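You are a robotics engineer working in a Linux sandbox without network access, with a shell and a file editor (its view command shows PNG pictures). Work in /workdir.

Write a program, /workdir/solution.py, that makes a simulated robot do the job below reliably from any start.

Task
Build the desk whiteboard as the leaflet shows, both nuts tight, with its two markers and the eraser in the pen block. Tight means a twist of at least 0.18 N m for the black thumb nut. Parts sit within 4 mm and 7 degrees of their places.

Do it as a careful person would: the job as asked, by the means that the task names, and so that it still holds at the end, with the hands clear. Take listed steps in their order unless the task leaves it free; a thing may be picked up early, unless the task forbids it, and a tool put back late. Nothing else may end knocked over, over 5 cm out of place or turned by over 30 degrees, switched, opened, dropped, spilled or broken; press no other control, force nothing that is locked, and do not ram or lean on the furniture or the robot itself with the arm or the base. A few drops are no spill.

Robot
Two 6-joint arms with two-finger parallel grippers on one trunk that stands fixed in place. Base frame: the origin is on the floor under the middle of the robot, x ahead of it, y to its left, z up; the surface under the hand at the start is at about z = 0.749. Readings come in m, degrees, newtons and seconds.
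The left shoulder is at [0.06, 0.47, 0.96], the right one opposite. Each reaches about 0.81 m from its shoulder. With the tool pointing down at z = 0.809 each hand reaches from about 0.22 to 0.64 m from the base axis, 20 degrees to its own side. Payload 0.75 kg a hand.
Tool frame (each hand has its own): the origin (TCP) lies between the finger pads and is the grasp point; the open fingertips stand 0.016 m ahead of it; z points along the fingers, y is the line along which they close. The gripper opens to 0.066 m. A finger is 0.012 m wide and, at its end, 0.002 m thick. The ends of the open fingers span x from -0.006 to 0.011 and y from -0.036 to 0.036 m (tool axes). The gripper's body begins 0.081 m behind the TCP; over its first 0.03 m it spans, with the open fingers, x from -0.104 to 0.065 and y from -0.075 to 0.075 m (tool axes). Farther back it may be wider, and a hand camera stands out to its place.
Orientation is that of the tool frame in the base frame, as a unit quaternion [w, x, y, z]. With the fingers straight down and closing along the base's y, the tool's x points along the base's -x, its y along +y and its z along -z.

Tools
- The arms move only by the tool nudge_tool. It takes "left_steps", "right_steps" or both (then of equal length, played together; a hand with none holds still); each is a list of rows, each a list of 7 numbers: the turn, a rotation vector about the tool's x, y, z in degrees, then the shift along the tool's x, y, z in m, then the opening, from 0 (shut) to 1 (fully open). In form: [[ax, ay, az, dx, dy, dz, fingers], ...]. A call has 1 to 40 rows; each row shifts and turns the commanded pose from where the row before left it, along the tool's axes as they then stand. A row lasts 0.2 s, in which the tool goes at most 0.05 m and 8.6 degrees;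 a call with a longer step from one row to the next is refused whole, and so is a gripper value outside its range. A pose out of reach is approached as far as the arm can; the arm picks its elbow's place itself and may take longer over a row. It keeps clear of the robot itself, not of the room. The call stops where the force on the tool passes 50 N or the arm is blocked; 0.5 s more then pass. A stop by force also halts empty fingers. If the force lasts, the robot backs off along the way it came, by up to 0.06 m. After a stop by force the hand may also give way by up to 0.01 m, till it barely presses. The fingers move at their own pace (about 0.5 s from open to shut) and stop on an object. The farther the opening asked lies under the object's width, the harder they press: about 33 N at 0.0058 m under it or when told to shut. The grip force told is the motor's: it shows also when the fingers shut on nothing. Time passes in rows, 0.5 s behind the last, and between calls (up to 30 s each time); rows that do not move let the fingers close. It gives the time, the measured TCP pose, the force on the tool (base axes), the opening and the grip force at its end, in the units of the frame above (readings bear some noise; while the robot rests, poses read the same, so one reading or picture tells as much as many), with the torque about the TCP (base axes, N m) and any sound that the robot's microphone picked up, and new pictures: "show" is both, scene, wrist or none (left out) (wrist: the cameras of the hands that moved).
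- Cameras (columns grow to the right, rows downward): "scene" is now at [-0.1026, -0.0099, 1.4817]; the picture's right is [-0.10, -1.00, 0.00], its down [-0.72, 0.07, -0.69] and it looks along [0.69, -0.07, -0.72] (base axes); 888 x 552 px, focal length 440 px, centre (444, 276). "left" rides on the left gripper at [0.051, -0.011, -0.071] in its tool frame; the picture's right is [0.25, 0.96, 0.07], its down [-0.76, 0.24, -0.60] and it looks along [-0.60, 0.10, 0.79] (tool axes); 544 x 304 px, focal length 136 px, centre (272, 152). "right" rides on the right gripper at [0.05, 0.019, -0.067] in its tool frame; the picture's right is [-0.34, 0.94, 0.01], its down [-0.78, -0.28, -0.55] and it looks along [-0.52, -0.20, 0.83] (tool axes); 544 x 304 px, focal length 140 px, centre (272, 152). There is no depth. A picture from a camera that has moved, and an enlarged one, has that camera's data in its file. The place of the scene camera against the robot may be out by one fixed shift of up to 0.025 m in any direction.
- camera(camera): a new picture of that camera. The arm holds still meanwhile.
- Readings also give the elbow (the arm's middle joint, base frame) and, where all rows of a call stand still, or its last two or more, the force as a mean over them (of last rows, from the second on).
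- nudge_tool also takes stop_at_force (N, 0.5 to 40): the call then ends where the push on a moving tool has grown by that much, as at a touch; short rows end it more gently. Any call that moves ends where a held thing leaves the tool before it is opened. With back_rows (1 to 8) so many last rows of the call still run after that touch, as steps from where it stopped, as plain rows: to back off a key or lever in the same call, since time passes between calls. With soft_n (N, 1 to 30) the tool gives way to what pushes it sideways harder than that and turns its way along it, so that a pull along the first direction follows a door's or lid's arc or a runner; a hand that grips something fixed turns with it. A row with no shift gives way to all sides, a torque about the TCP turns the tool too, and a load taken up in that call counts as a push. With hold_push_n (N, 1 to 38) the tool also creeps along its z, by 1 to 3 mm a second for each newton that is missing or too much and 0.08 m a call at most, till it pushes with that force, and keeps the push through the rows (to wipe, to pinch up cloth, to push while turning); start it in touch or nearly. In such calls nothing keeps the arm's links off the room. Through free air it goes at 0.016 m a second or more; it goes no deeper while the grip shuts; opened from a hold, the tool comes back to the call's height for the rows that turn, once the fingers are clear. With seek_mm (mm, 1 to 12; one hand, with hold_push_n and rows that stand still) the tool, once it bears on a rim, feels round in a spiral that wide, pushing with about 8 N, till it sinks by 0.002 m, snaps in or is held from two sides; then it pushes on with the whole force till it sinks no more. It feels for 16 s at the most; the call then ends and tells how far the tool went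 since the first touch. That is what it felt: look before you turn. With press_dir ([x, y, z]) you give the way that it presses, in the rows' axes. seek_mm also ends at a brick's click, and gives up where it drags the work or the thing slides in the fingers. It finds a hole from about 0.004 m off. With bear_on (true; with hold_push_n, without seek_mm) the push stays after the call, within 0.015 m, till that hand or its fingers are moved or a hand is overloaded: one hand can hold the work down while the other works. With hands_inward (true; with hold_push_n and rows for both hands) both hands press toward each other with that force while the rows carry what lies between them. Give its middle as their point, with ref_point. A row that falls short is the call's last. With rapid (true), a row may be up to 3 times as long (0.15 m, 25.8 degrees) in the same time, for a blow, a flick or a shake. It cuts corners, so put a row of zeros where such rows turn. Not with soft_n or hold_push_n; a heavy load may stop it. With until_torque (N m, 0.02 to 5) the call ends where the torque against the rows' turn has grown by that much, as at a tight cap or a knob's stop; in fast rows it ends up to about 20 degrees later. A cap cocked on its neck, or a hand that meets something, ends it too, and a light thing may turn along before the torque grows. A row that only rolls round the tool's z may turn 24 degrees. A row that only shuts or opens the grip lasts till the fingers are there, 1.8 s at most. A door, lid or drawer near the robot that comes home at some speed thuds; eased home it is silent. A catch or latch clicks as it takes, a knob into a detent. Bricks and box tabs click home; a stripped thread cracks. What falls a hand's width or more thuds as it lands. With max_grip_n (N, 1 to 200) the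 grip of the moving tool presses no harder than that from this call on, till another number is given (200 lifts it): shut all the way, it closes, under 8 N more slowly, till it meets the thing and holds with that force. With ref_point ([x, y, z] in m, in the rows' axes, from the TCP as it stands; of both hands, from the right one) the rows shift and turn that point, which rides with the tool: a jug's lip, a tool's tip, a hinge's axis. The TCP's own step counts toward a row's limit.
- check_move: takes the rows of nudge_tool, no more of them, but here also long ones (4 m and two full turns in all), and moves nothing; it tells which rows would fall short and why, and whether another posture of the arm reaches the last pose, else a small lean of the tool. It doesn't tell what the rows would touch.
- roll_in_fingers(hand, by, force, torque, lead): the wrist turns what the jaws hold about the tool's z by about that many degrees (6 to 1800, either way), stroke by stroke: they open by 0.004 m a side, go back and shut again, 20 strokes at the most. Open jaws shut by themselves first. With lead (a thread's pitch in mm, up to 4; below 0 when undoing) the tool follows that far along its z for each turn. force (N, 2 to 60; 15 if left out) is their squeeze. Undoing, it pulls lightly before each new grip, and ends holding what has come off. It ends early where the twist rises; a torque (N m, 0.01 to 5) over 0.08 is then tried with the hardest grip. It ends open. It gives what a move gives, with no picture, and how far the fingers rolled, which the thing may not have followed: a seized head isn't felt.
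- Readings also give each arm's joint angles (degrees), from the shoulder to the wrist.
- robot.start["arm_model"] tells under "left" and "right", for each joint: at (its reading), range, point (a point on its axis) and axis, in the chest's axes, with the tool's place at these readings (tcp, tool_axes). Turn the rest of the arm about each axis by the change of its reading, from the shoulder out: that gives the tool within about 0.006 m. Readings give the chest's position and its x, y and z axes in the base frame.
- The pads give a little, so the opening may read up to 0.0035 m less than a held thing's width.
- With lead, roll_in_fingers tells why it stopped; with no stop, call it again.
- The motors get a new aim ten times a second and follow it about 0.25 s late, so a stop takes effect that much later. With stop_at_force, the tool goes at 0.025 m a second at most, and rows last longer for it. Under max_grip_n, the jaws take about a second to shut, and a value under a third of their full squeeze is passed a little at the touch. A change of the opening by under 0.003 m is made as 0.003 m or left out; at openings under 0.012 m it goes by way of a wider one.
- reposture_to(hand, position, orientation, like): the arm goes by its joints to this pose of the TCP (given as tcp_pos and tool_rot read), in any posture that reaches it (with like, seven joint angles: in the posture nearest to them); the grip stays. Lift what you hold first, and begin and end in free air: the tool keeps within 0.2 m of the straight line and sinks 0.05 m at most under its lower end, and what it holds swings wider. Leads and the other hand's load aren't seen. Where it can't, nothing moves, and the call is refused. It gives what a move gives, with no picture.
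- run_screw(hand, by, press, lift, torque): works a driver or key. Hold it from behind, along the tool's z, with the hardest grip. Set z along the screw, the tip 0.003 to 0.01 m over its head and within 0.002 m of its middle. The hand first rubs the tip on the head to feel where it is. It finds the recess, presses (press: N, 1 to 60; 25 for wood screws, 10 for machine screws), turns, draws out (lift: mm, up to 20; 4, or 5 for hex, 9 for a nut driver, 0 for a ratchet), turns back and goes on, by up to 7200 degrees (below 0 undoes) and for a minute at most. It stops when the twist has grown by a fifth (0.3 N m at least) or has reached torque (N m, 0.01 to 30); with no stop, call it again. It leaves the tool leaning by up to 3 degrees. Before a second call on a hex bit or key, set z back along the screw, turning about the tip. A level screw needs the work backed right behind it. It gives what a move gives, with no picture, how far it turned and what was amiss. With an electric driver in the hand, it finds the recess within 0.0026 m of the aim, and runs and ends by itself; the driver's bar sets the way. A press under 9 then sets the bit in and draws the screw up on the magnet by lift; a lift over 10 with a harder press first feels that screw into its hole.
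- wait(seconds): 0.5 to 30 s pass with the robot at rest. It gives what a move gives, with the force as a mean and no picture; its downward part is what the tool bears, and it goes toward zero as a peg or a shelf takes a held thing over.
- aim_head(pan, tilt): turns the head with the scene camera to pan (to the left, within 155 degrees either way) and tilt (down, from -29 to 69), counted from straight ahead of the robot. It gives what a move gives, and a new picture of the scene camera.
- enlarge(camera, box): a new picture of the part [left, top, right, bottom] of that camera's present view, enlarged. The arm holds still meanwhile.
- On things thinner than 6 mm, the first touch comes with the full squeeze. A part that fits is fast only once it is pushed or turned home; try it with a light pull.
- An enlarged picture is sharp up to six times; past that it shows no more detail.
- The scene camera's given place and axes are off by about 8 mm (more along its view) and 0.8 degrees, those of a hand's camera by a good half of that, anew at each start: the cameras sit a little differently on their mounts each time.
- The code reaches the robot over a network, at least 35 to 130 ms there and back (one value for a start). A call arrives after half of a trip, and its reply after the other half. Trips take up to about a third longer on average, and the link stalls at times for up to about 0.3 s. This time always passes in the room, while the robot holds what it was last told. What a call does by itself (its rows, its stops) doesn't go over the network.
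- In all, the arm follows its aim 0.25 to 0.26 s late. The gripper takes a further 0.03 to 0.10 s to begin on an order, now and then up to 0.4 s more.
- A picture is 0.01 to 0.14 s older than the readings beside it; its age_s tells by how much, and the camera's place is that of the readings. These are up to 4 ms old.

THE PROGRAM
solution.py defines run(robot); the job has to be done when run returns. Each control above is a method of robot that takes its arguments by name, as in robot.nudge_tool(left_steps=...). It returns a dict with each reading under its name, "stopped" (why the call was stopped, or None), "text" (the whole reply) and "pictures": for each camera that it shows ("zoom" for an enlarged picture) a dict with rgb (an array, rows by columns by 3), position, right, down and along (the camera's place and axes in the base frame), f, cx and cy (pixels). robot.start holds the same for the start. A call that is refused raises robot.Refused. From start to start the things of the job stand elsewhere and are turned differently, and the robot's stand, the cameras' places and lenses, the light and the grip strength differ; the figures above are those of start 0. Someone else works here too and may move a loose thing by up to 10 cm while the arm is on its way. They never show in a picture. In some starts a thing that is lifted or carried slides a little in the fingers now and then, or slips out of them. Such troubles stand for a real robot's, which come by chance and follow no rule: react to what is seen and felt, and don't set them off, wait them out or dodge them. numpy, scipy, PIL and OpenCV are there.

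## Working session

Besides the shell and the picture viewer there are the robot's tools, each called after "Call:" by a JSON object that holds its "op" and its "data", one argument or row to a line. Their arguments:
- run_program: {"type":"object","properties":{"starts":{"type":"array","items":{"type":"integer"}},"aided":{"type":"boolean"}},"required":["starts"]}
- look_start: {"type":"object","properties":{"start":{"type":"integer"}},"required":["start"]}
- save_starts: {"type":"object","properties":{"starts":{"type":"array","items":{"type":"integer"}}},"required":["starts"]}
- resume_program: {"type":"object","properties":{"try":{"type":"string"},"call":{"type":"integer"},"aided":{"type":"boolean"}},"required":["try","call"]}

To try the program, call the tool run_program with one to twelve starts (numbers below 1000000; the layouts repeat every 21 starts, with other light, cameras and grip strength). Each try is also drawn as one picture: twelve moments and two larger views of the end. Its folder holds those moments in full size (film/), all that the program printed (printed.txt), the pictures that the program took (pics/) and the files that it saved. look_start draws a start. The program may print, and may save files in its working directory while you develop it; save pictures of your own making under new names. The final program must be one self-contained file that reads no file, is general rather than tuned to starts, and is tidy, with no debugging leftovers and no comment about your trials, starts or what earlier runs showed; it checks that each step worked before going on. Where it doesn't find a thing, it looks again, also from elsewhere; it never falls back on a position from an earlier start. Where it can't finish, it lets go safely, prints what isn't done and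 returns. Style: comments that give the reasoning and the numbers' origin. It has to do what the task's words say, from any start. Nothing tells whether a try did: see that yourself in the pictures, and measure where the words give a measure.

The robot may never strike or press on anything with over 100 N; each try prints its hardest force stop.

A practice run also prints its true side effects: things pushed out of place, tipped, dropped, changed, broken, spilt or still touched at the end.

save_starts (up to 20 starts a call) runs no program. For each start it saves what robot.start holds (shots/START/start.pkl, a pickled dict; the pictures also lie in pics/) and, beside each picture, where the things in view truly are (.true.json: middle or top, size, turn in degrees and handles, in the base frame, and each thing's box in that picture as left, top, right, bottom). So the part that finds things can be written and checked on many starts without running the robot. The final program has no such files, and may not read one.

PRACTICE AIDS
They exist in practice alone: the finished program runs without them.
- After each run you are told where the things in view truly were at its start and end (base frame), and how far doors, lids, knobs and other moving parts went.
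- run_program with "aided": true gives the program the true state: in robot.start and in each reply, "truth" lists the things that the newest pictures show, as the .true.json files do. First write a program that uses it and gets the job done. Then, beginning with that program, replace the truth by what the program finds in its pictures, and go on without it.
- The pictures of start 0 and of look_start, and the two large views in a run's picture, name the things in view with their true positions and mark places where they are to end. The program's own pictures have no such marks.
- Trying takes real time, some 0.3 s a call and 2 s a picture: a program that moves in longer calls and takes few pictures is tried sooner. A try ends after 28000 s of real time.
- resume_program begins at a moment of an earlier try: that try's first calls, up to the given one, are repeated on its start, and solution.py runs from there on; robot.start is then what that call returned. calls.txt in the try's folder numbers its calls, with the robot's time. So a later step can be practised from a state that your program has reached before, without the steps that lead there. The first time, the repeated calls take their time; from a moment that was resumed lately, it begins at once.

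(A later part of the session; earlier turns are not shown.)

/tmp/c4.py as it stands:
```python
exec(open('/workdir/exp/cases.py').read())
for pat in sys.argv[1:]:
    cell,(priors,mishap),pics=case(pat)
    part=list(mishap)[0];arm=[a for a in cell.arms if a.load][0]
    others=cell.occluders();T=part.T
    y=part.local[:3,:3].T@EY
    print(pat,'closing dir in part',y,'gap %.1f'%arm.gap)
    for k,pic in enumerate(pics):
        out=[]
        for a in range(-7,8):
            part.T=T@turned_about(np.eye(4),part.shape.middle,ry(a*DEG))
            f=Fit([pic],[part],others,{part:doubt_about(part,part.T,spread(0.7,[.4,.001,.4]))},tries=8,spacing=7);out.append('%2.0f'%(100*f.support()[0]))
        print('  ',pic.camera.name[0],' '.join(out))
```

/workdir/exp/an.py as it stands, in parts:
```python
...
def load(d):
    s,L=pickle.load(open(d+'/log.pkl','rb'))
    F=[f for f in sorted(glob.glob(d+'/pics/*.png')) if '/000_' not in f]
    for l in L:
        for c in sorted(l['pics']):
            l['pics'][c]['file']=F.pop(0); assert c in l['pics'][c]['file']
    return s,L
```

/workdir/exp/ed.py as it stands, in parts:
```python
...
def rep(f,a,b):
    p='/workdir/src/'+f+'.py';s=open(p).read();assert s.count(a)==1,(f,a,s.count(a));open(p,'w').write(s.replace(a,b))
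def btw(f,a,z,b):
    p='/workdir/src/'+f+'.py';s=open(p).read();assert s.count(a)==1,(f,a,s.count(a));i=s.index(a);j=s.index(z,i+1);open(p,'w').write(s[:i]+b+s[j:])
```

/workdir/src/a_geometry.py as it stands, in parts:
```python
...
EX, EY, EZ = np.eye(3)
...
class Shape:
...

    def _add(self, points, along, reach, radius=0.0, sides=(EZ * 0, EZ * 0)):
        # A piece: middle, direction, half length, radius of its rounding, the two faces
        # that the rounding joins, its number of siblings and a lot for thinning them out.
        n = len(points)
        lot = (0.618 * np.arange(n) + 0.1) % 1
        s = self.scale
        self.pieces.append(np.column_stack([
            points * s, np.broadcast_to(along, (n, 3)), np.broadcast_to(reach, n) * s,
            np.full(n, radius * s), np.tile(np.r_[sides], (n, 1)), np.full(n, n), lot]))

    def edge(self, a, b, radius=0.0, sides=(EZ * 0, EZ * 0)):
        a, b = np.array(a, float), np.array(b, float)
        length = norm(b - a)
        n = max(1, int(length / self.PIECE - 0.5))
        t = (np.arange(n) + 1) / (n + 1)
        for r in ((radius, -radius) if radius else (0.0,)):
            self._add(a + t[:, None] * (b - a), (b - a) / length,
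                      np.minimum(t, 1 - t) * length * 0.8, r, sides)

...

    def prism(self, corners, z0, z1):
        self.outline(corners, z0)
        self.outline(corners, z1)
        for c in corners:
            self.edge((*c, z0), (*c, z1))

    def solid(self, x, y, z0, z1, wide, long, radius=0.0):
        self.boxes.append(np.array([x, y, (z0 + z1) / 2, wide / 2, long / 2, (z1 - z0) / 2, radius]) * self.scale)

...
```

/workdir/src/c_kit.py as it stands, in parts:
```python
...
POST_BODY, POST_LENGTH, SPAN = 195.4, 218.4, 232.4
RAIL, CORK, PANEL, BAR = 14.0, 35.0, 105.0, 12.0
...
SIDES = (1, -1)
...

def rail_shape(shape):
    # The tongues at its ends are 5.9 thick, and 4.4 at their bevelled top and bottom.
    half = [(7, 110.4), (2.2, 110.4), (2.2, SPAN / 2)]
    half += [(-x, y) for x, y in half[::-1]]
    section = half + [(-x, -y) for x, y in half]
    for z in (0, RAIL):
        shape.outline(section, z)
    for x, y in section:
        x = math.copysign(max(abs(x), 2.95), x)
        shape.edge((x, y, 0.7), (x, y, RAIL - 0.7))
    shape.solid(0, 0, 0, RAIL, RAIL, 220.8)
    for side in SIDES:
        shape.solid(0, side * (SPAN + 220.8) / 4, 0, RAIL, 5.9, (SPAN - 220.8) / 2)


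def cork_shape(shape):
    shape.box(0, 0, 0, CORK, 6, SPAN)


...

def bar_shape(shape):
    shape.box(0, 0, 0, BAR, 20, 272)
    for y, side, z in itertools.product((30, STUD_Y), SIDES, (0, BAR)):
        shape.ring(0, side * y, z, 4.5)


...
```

View /workdir/v/p.png

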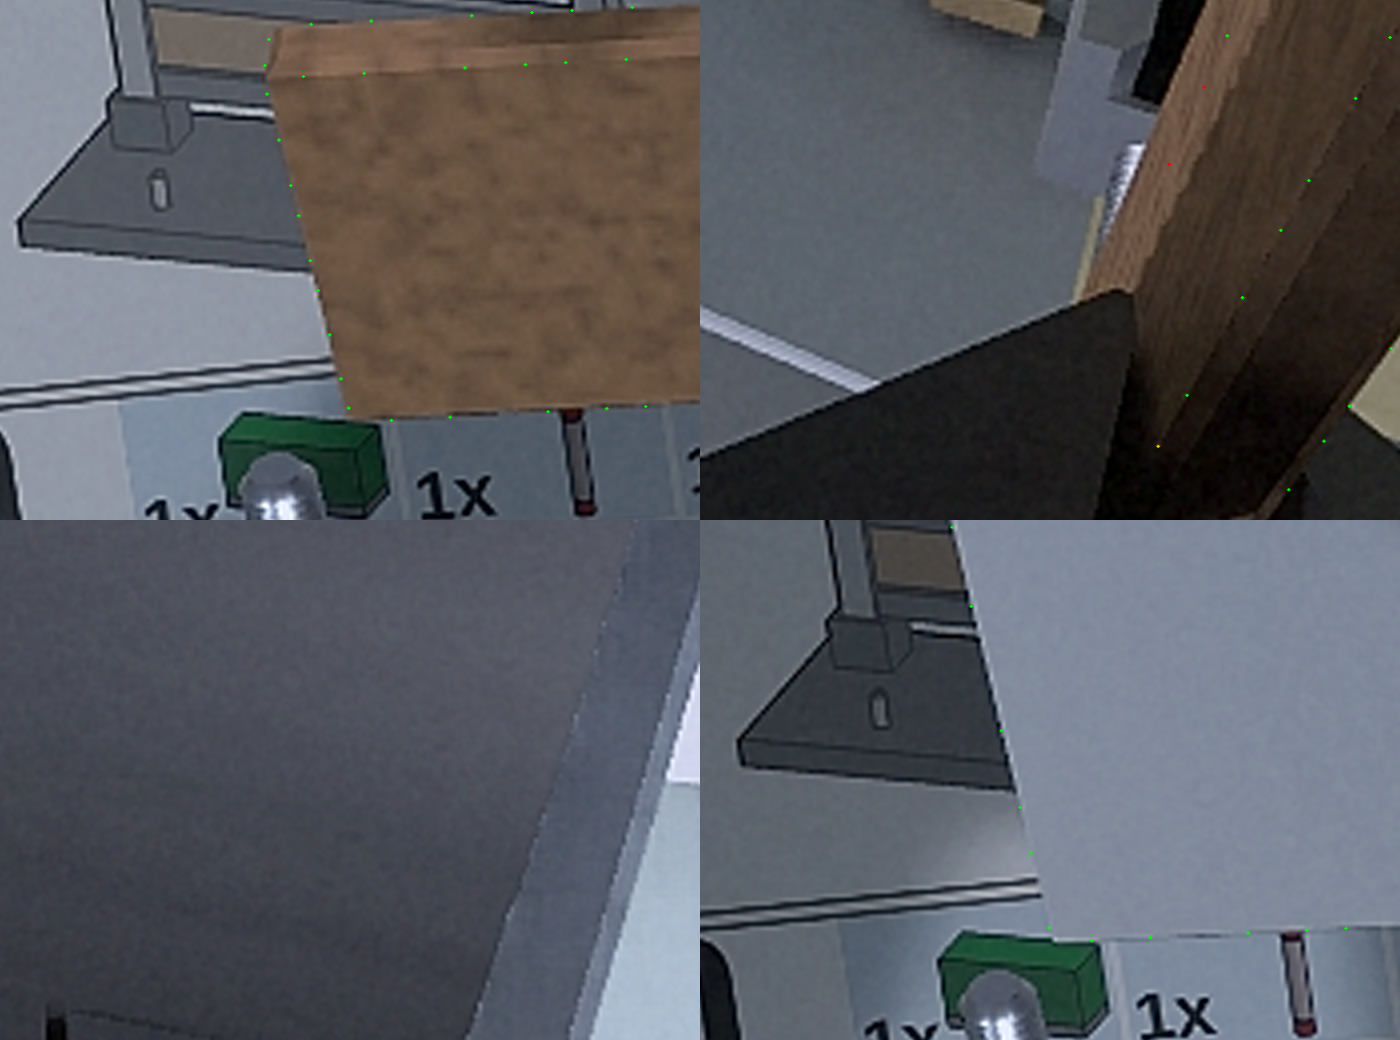

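```bash
cd /workdir && python3 - <<'E'
import pickle,numpy as np
np.set_printoptions(precision=3,suppress=True,linewidth=200)
st,log=pickle.load(open('runs/029_start110/log.pkl','rb'))
for c in log:
    if 397<=c['n']<=416 and c['name'] in('nudge_tool','reposture_to'):
        print(c['n'],c['name'],len(c['args'].get('left_steps',[])),c['r']['left_joint angles'],c['r']['left_tcp_pos'],c['r']['t'])
import glob
n=0;big=[]
for f in glob.glob('runs/02[3-9]*/log.pkl'):
    st,log=pickle.load(open(f,'rb'));last=st
    for c in log:
        if c['name']=='reposture_to':
            h=c['args']['hand'];d=np.array(c['args']['like'])-last[h+'_joint angles']
            if abs(d[5])>5: big.append(int(np.abs(np.delete(d,5)).max()))
        if 'left_joint angles' in c['r']: last=c['r']
print(sorted(big))
E
sed -n 398,402p runs/029_start110/calls.txt; cat src/h_plan.py
```

```text
398 nudge_tool 16 [57.3, 31.1, 0.0, 85.8, -38.1, -12.4, 22.8] [0.3952, -0.1023, 0.9917] 541.2
400 nudge_tool 0 [57.3, 31.1, 0.0, 85.8, -38.4, -12.3, 22.9] [0.3952, -0.1023, 0.9916] 543.3
401 nudge_tool 2 [57.3, 31.1, 0.0, 85.8, -38.4, -12.3, 22.9] [0.3952, -0.1023, 0.9916] 544.2
403 reposture_to 0 [57.4, 31.1, 0.0, 85.8, -38.5, -12.2, 23.1] [0.3947, -0.1025, 0.9915] 546.1
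404 nudge_tool 2 [57.4, 31.1, 0.0, 85.8, -40.1, -12.2, 24.5] [0.3938, -0.1026, 0.991] 547.1
405 nudge_tool 26 [-12.2, -19.9, 0.0, 100.3, -148.5, -74.9, 22.8] [0.4024, 0.4412, 1.1594] 559.8
412 nudge_tool 13 [23.6, 10.1, 0.0, 86.5, -129.1, -11.9, 28.8] [0.5974, 0.2005, 1.1625] 565.9
413 reposture_to 0 [37.3, 21.7, 0.0, 80.8, -122.3, 11.6, 31.4] [0.6017, 0.1002, 1.1303] 567.2
414 nudge_tool 10 [51.7, 40.2, 0.0, 78.5, -124.8, 42.8, 47.4] [0.5612, 0.0145, 1.0041] 569.7
[12, 13, 13, 13, 14, 14, 16, 16, 17, 17, 17, 17, 18, 19, 19, 20, 20, 20, 20, 21, 22, 22, 22, 22, 22, 22, 22, 22, 23, 23, 23, 23, 23, 23, 23, 23, 23, 24, 24, 24, 24, 24, 24, 24, 24, 24, 24, 24, 24, 25, 25, 25, 25, 25, 25, 25, 26, 26, 26, 26, 27, 27, 27, 27, 28, 28, 28, 28, 29, 29, 30, 30, 30, 31, 31, 31, 32, 32, 32, 32, 33, 33, 33, 34, 36, 39, 42, 45, 45, 51, 57]
398 541.2 s nudge_tool
399 542.3 s wait
400 543.3 s nudge_tool
401 544.2 s nudge_tool
402 545.3 s wait


# ----------------------------------------------------------------------------
# Choosing grips. The frame stands at the edge of the arms' reach, so the hands
# have to lean, and a part can often not be built in with the grip (or the arm)
# that takes it up. It then changes hands in the air.
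# ----------------------------------------------------------------------------
HOVER = 30.0          # a part is brought this high over where it goes in, and measured there
HANDS_APART = 14.0
SWING_STEP = 8        # degrees that a row turns a nut by
ROOMY, SNUG = 15.0, 9.0       # how much wider than a part the fingers are to take it, and to let it go
# Tool axes for closing along a part's x, y or z, before it is leant about that line.
CLOSING = {"x": rz(90 * DEG) @ ry(math.pi), "y": ry(math.pi), "z": rx(90 * DEG) @ ry(90 * DEG)}
# How the open fingers may come round a part: extra opening, tilt and yaw (degrees) against the square grip, cost.
# Where room or reach is short they come askew, and the part turns between them as they shut.
APPROACHES = [(ROOMY, 0, 0, 0), (SNUG, 0, 0, 1), (SNUG, 12, 0, 2), (SNUG, -12, 0, 2), (SNUG, 0, 33, 6), (SNUG, 0, -33, 6)]
Taking = collections.namedtuple("Taking", "cost arm posture grip square width span opening building")


class Grips:
    """The ways to hold a part: tool poses in its frame (turns x grips), with widths and costs."""

    def __init__(self, part):
        scale, rows = part.shape.scale, []
        for closing, width, point, cost in GRIP_POINTS[part.recipe]:
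            # The cork's thin edges are taken deep, or a small slide would lose them. A shallow grip is for flat things.
            depths = ((4 * (width == CORK), 0), (-3, 3))
            for lean, roll, (depth, dislike) in itertools.product(range(0, 360, 15), (0, math.pi), depths):
                T = pose(scale * np.array(point), CLOSING[closing] @ ry(lean * DEG) @ rz(roll)) @ pose(depth * EZ - PAD)
                rows.append((T, scale * width, cost + dislike, depth >= 0))
        T, self.width, self.cost, self.deep = (np.array(column) for column in zip(*rows))
        self.turns = np.array([turned_about(np.eye(4), part.shape.middle * EZ, R) for R in TURNS[part.recipe]])
        self.T = self.turns[:, None] @ T


def along_y(closing, width, z, ys, reach, cost=0.0):
    """Grip points along a part; one that is reach off the middle costs 1, as the weight then twists it."""
    return [(closing, width, (0, y, z), cost + (y / reach) ** 2) for y in ys]


GRIP_POINTS = {
    post_shape: [(c, 18, (0, 0, z), ((z - 110) / 60) ** 2) for c in "xy" for z in (45, 80, 110, 140, 175)],
    rail_shape: [p for c in "xz" for p in along_y(c, RAIL, RAIL / 2, (0, 20, 40, 65), 40)],
    cork_shape: along_y("x", 6, CORK - 11, (0, 25, 50, 75, 105), 50) + along_y("z", CORK, CORK / 2, (0, 20, 40, 60), 35),
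    panel_shape: along_y("x", 6, PANEL - 11, (0, 25, 50, 75), 35),
    bar_shape: along_y("x", 20, BAR / 2, (0, 15, 45, 70), 35) + along_y("z", BAR, BAR / 2, (0, 15, 45), 35, 1),
    sign_shape: along_y("x", 12.3, 25, (0, 18, 34), 30) + along_y("z", 27, 22.5, (0, 12), 30, 0.5),
    nut_shape: [("y", 26, (0, 0, 10.5), 0)],
    block_shape: along_y("x", 36, 18, (0, 30, -30, 55, -55, 75, -75, 90, -90), 50),
    marker_shape: [("y", 13.3, (0, 0, z), abs(z - 75) / 30) for z in (50, 78, 98)],
    eraser_shape: (along_y("x", 25.6, 22, (0, 18), 20) + along_y("y", 59.6, 22, (0,), 20, 1)
                   + along_y("z", 32, 16, (0, 18), 20, 0.5)),
}
# The turns that leave a part as good as it was.
ONE_WAY, TWO_WAYS = [np.eye(3)], [np.eye(3), rz(math.pi)]
FOUR_WAYS, ROUND = TWO_WAYS + [rx(math.pi), ry(math.pi)], [rz(k * 15 * DEG) for k in range(24)]
TURNS = {post_shape: ONE_WAY, rail_shape: FOUR_WAYS, cork_shape: FOUR_WAYS, panel_shape: FOUR_WAYS,
         bar_shape: TWO_WAYS, sign_shape: TWO_WAYS, nut_shape: ROUND, block_shape: ONE_WAY,
         marker_shape: ROUND, eraser_shape: TWO_WAYS}


def rate(arm, ways, gaps, fixed, flips=SIDES, least=1.5):
    """Cost (inf: no good) and first posture of each way, which is a few tool poses along one movement."""
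    shape, ways = ways.shape[:-3], ways.reshape((-1,) + ways.shape[-3:])
    gaps = np.broadcast_to(gaps, shape).ravel()
    best, first = np.full(len(ways), np.inf), np.zeros((len(ways), 6))
    for flip in flips:
        q = backward(arm.base, ways, flip)
        spare, room = ease(q).min(1), np.full(len(q), least + 12.0)
        swing = np.abs(np.diff(q, axis=1)).max((1, 2))
        left = np.flatnonzero((spare > 2) & (swing < 50 * DEG))
        for k in range(q.shape[1])[::-1]:
            boxes = arm_boxes(arm.base, q[left, k], gaps[left])
            extra = 0 if k else 4        # free travel ends at the first pose, some millimetres off
            room[left] = np.minimum(room[left], clearance(boxes, fixed, least + 12 + extra) - extra)
            left = left[room[left] > least]
        left = left[np.minimum(own_room(q[left, 0]), own_room(q[left, -1])) > 3]
        stretch = np.maximum(38 - q[left, :, 2].min(1) / DEG, 0) / 3
        cost = stretch + 12 / spare[left] + 5 / (room[left] - least + 1) + swing[left] + 0.3 * (flip < 0)
        better = cost < best[left]
        best[left[better]], first[left[better]] = cost[better], q[left[better], 0]
    return best.reshape(shape), first.reshape(shape + (6,))


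def best_swing(cell, nut, width):
    """The arm and the tool poses (nut's frame, one a row) of the longest clockwise stroke, and its stand-off."""
    fixed, options = cell.obstacles(without=[nut]), []
    turns = poses(np.zeros(3), about(2, -np.arange(0, 360, SWING_STEP) * DEG))
    for arm, lean, flip in itertools.product(cell.arms, range(-90, 91, 15), SIDES):
        # Leaning fingers take hold higher up, or their lower corners would sweep the bar.
        T = turns @ pose((10.5 + 3.3 * math.sin(abs(lean) * DEG)) * EZ, CLOSING["y"] @ ry(lean * DEG)) @ pose(-PAD)
        cost, q = rate(arm, nut.T @ np.stack([back(T), T], 1), width, fixed, (flip,))
        good = (cost < 7) & (np.abs(q - np.roll(q, -1, 0)).max(1) < 20 * DEG)
        rows = np.cumprod([np.roll(good, -k) for k in range(18)], axis=0).sum(0)
        k = np.argmax(rows - 0.01 * np.minimum(cost + np.roll(cost, -9) + np.roll(cost, -17), 21))
        if rows[k] > 3:
            options.append((50 / rows[k] + (lean / 55) ** 2, arm, np.roll(T, -k, 0)[:rows[k]], q[k]))
    if not options:
        raise Setback("no hand can turn the nut")
    return min(options, key=lambda option: option[0])[1:]


class Plan:
    """What each grip on a part is worth to each arm, for taking it up and for building it in."""

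    def __init__(self, cell, job):
        self.cell, self.job, self.part = cell, job, job.part
        self.grips = grips = Grips(job.part)
        self.fixed = cell.obstacles(without=[job.part])
        self.own = placed(np.eye(4), job.part.shape.hulls)
        self.cost = np.where(clearance(hand_boxes(grips.T[0], grips.width + ROOMY), self.own) > 5, grips.cost, np.inf)
        self.building = {arm: self.cost + self.rate_building(arm, grips.T, grips.width)[0].min(0) for arm in cell.arms}

    def stand_off(self, T, width):
        """Where the hand waits before these grips: far enough back for the errors of free travel."""
        by = np.full(T.shape[:-2] + (1,), 42.0)
        for _ in range(4):
            by += 15 * (clearance(hand_boxes(back(T, by), width + ROOMY), self.own) < 12).reshape(by.shape)
        return back(T, by)

    def rate_building(self, arm, T, width):
        """Cost, first posture and the best of the job's ways to end (height over the seat, pitch)."""
        job, shape = self.job, T.shape[:-2]
        best, first, end = np.full(shape, np.inf), np.zeros(shape + (6,)), np.zeros(shape + (2,))
        away = inverse(T[0]) @ self.stand_off(T[0], width)
        for low, pitch, dislike in job.endings():
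            way = [job.guide(h, low, pitch) @ T for h in np.linspace(job.depth + HOVER, low, 3 + int(job.depth / 50))]
            way = np.stack(way[:-1] + [way[-1] @ away, back(way[-1], 20), way[-1]], -3)
            cost, q = rate(arm, way, np.minimum(width + SNUG, OPEN), self.fixed)
            better = cost + dislike < best
            best[better], first[better], end[better] = cost[better] + dislike, q[better], (low, pitch)
        return best, first, end

    def takings(self):
        """The ways to take the part up, the cheapest first."""
        grips, found = self.grips, []
        square, away = self.part.T @ grips.T, inverse(grips.T[0]) @ self.stand_off(grips.T[0], grips.width)
        pads = (square @ pose(PAD))[..., :3, 3]
        for roomy, tilt, yaw, dislike in APPROACHES:
            if found and min(taking.cost for taking in found) < dislike + 3:
                break
            T = square @ turned_about(np.eye(4), PAD, rx(tilt * DEG))
            T = poses(pads - pads @ rz(-yaw * DEG), np.broadcast_to(rz(yaw * DEG), T[..., :3, :3].shape)) @ T
            cosine = np.minimum((T[..., :3, 1] * square[..., :3, 1]).sum(-1), 1)
            span = (grips.width + 14 * np.sqrt(1 - cosine ** 2)) / cosine      # a fingertip is 14 mm wide
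            way, opening = np.stack([T @ away, up(T, self.job.lift), back(T, 15), T], -3), np.minimum(span + roomy, OPEN)
            extra = self.cost + np.where(span < OPEN - 5, dislike, np.inf)
            for failed in self.part.bad_grips:
                extra += 4 * (np.abs((T - failed) * [50, 50, 50, 1]).max((-1, -2)) < 20)
            for arm in self.cell.arms:
                cost, q = rate(arm, way, opening, self.fixed)
                cost += extra
                found += [Taking(cost[k], arm, q[k], inverse(self.part.T) @ T[k], grips.T[k], grips.width[k[1]], span[k],
                                 opening[k], self.building[arm][k[1]])
                          for k in zip(cost.argmin(0), itertools.count()) if cost[k] < np.inf]
        return sorted(found, key=lambda taking: taking.cost)

    def outlook(self):
        """What the whole job will roughly cost."""
        changed = min(cost.min() for cost in self.building.values()) + (8 if self.part.recipe is not nut_shape else np.inf)
        return min((taking.cost + min(taking.building, changed) for taking in self.takings()), default=np.inf)

    def meeting(self, giver, held, width, worth):
        """The best hand-over from these grips: (cost, which of them, taker's grip, width, both postures)."""
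        taker = self.cell.other(giver)
        good = np.flatnonzero(self.grips.deep & (worth < worth.min() + 5))
        turn, grip = (k.ravel() for k in np.meshgrid(range(len(self.grips.turns)), good))
        T, widths = self.grips.T[turn, grip], self.grips.width[grip]
        leaving = joined([hand_boxes(back(held, by), width + ROOMY) for by in (0, 25, 50)])
        apart = np.minimum(*(clearance(hand_boxes(back(T, by), widths + ROOMY), leaving, 40) for by in (0, 35)))
        order = np.argsort(np.where(apart > HANDS_APART, worth[grip] + 40 / np.maximum(apart, 1), np.inf))
        for k in order[:min(6, (apart > HANDS_APART).sum())]:
            found = self.meeting_place(giver, taker, (held, T[k]), (width + ROOMY, widths[k] + ROOMY))
            if found:
                return 4 + worth[grip[k]] + 40 / apart[k] + 0.3 * found[0], T[k], widths[k], found[1:]
        return np.inf, None, None, None

    def meeting_place(self, giver, taker, grips, gaps, count=1200):
        # High over the desk, between the arms, in any attitude.
        R = Rotation.random(count, RANDOM).as_matrix()
        middle = RANDOM.uniform((360, -80, 1030), (470, 80, 1150), (count, 3))
        H = poses(middle - R @ (grips[0] + grips[1])[:3, 3] / 2, R)
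        # A long part is measured best when it lies across the scene camera's view.
        along = H[:, :3, np.argmax(self.part.shape.high - self.part.shape.low)]
        cost, postures = 4 * (along * unit(middle - self.cell.eye.T[:3, 3])).sum(1) ** 2, []
        for arm, G, gap in zip((giver, taker), grips, gaps):
            way = [H @ G, H @ self.stand_off(G, gap - ROOMY)]
            own, q = rate(arm, np.stack(way if arm is giver else way[::-1], -3), gap, self.fixed, least=25)
            # Turning the forearm over takes time, and a hand that points up hides nothing but strains nothing either.
            cost, postures = cost + own + 0.3 * np.abs(q[:, 3]) + 0.1 * np.abs(q[:, 5]), postures + [q]
            keep = np.isfinite(cost)
            H, cost, postures = H[keep], cost[keep], [q[keep] for q in postures]
        for k in np.argsort(cost)[:8]:
            a, b = (arm_boxes(arm.base, q[k], gap) for arm, q, gap in zip((giver, taker), postures, gaps))
            if clearance(a, b)[0] > HANDS_APART and clearance(placed(H[k], self.part.shape.hulls), self.fixed)[0] > 25:
                return cost[k], postures[0][k], postures[1][k]
        return None

    def onward(self, arm, held, width, patient):
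        """A hand-over that leads on from a grip; if patient, also by way of a grip that is then handed back."""
        found = self.meeting(arm, held, width, self.building[self.cell.other(arm)])
        worth = self.cost + RANDOM.uniform(0, 2, len(self.cost))
        for _ in range(12 if patient and found[0] == np.inf else 0):
            cost, *between = self.meeting(arm, held, width, worth)
            if cost < np.inf:
                cost += self.onward(self.cell.other(arm), *between[:2], False)[0]
            if cost < found[0]:
                found = (cost, *between)
            worth = self.cost + RANDOM.uniform(0, 4, len(self.cost))
        return found

    def first_grip(self):
        """The least cost of getting the part to its place, and the taking that leads there."""
        takings = self.takings()
        options = [(np.inf, None)] + [(taking.cost + taking.building, taking) for taking in takings]
        direct = min(option[0] for option in options)  #DEV
        for patient in (False, True) if self.part.recipe is not nut_shape else ():
            least = 6.5 + min(b.min() for b in self.building.values()) + 7 * patient
            for taking in takings[:4 if patient else 30]:
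                if taking.cost + least < min(option[0] for option in options):
                    options.append((taking.cost + self.onward(taking.arm, taking.square, taking.width, patient)[0], taking))
        cost, taking = min(options, key=lambda option: option[0])
        self.cell.robot.say("  plan", self.part.name, "direct %.1f take %.1f" % (direct, takings[0].cost if takings else np.inf), "build", np.array([b.min() for b in self.building.values()]), "best %.1f" % cost, *((taking.arm.name, apply(taking.grip, PAD), "z", taking.grip[:3, 2], "y", taking.grip[:3, 1], "span %.0f" % taking.span) if taking else ()))  #DEV
        return cost, taking
```

```bash
cd /workdir && cat > /tmp/e.py <<'E'
exec(open('/workdir/exp/ed.py').read())
rep('a_geometry','''    def _add(self, points, along, reach, radius=0.0, sides=(EZ * 0, EZ * 0)):''','''    def _add(self, points, along, reach, radius=0.0, sides=(EZ * 0, EZ * 0), share=1.0):''')
rep('a_geometry','''        lot = (0.618 * np.arange(n) + 0.1) % 1
''','''        lot = (0.618 * np.arange(n) + 0.1) % 1 / share
''')
rep('a_geometry','''    def edge(self, a, b, radius=0.0, sides=(EZ * 0, EZ * 0)):''','''    def edge(self, a, b, radius=0.0, sides=(EZ * 0, EZ * 0), share=1.0):''')
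rep('a_geometry','''length * 0.8, r, sides)''','''length * 0.8, r, sides, share)''')
btw('a_geometry','    def prism(','    def solid(','''    def slat(self, half, high, bevel):
        """The edges of a bar along y, from the corners of one half of its plan. Those that run along y are bevelled."""
        half = half + [(-x, y) for x, y in half[::-1]]
        plan = half + [(-x, -y) for x, y in half]
        for (x, y), (u, v) in zip(plan, plan[1:] + plan[:1]):
            self.edge((x, y, bevel), (x, y, high - bevel))
            for inset, z in ((bevel, 0), (bevel, high), (0, bevel), (0, high - bevel))[:4 if x == u else 2]:
                self.edge((x - inset * np.sign(x), y, z), (u - inset * np.sign(u), v, z), share=0.5 if x == u else 1)

''')
btw('c_kit','def rail_shape','def bar_shape','''def rail_shape(shape):
    shape.slat([(7, 110.4), (2.95, 110.4), (2.95, SPAN / 2)], RAIL, 0.7)
    shape.solid(0, 0, 0, RAIL, RAIL, 220.8, 1)
    for side in SIDES:                                  # the tongues that run in the grooves
        shape.solid(0, side * (SPAN + 220.8) / 4, 0, RAIL, 5.9, (SPAN - 220.8) / 2)


def cork_shape(shape):
    shape.slat([(3, SPAN / 2)], CORK, 0.8)
    shape.solid(0, 0, 0, CORK, 6, SPAN, 1)


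def panel_shape(shape):
    shape.slat([(3, SPAN / 2)], PANEL, 0.8)
    shape.solid(0, 0, 0, PANEL, 6, SPAN, 1)


''')
E
cat exp/ed.py; grep -n "prism" src/*.py; python3 /tmp/e.py; sed -i 's/from the corners of one half of its plan/from the corners in a quarter of its plan/; s/def slat(self, half, high, bevel)/def slat(self, quarter, high, bevel)/; s/        half = half + \[(-x, y) for x, y in half\[::-1\]\]/        half = quarter + [(-x, y) for x, y in quarter[::-1]]/' src/a_geometry.py; sed -n '/def slat/,/def box/p' src/a_geometry.py
export OMP_NUM_THREADS=1; (python3 /tmp/c4.py '029_start110/case/0387*' '029_start110/case/0397*' '029_start110/case/0424*' '029_start110/case/0531*' > /tmp/a.txt &  python3 /tmp/c4.py '029_start109/case/0328*' '029_start109/case/0225*' '029_start109/case/04[89]*hover*' > /tmp/b.txt; wait); cat /tmp/a.txt /tmp/b.txt
```

```text
exec(open('/workdir/exp/sub.py').read())
import re
def rep(f,a,b):
    p='/workdir/src/'+f+'.py';s=open(p).read();assert s.count(a)==1,(f,a,s.count(a));open(p,'w').write(s.replace(a,b))
def btw(f,a,z,b):
    p='/workdir/src/'+f+'.py';s=open(p).read();assert s.count(a)==1,(f,a,s.count(a));i=s.index(a);j=s.index(z,i+1);open(p,'w').write(s[:i]+b+s[j:])
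src/a_geometry.py:160:    def prism(self, corners, z0, z1):
    def slat(self, quarter, high, bevel):
        """The edges of a bar along y, from the corners in a quarter of its plan. Those that run along y are bevelled."""
        half = quarter + [(-x, y) for x, y in quarter[::-1]]
        plan = half + [(-x, -y) for x, y in half]
        for (x, y), (u, v) in zip(plan, plan[1:] + plan[:1]):
            self.edge((x, y, bevel), (x, y, high - bevel))
            for inset, z in ((bevel, 0), (bevel, high), (0, bevel), (0, high - bevel))[:4 if x == u else 2]:
                self.edge((x - inset * np.sign(x), y, z), (u - inset * np.sign(u), v, z), share=0.5 if x == u else 1)

    def solid(self, x, y, z0, z1, wide, long, radius=0.0):
        self.boxes.append(np.array([x, y, (z0 + z1) / 2, wide / 2, long / 2, (z1 - z0) / 2, radius]) * self.scale)

    def box(self, x, y, z0, z1, wide, long, radius=0.0):
029_start110/case/0387* closing dir in part [1.   0.   0.04] gap 4.8
   l 78 79 80 82 82 81 81 81 80 79 77 75 74 71 68
   r 67 61 62 72 79 75 66 60 60 58 58 54 56 47 39
   s 73 75 75 75 83 85 80 70 69 69 69 66 70 65 56
029_start110/case/0397* closing dir in part [-0. -0. -1.] gap 33.3
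   l 82 80 81 83 84 85 87 79 78 77 76 73 70 68 63
   s 65 72 73 73 79 84 78 70 67 68 68 66 62 62 63
029_start110/case/0424* closing dir in part [-0.  0.  1.] gap 33.3
   l 82 83 84 85 85 85 82 83 79 78 69 61 59 55 59
   s 48 47 53 61 74 66 57 43 57 45 40 45 60 48 44
   l 66 66 59 76 89 90 82 83 76 64 58 52 56 54 53
   s 53 53 45 52 78 79 70 65 56 55 52 60 63 62 55
029_start110/case/0531* closing dir in part [0.01 0.   1.  ] gap 12.9
   r 72 76 80 83 84 84 84 83 81 78 75 72 69 70 66
   s 73 76 77 78 70 74 81 86 88 87 82 77 71 64 62
   r  0  0  0  0  0  0  0  0  0  0  0  0  0  0  0
   s 76 81 82 81 67 74 86 94 97 96 88 79 69 61 61
029_start109/case/0328* closing dir in part [ 1.   -0.   -0.01] gap 4.6
   l 57 63 66 64 62 61 62 71 76 74 67 72 72 67 68
   s 52 52 47 55 68 68 65 84 86 72 60 62 60 53 56
   l 39 38 55 54 50 54 52 53 60 53 51 49 48 46 45
   s 67 66 65 72 78 77 74 87 90 79 73 79 76 70 71
029_start109/case/0225* closing dir in part [1.   0.   0.02] gap 11.9
   l 75 70 70 70 71 72 72 72 71 68 68 68 68 66 65
   s 69 73 75 74 72 74 78 80 80 77 74 68 64 64 64
   l 57 66 70 67 67 68 65 70 68 66 73 71 72 73 75
   s 72 76 78 77 75 76 79 80 79 77 74 68 63 63 63
029_start109/case/04[89]*hover* closing dir in part [-1.    0.01 -0.01] gap 4.6
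   l 36 37 40 47 50 65 82 79 65 64 57 44 49 45 45
   l  0  0  0  0  0  0  0  0  0  0  0  0  0  0  0
   s 35 50 90 91 93 93 93 92 91 88 85 77 55 53 50
   l 36 37 40 41 49 47 49 62 43 43 31 22 28 29 33
   s 59 58 74 80 83 83 85 85 86 85 85 85 85 85 41
```

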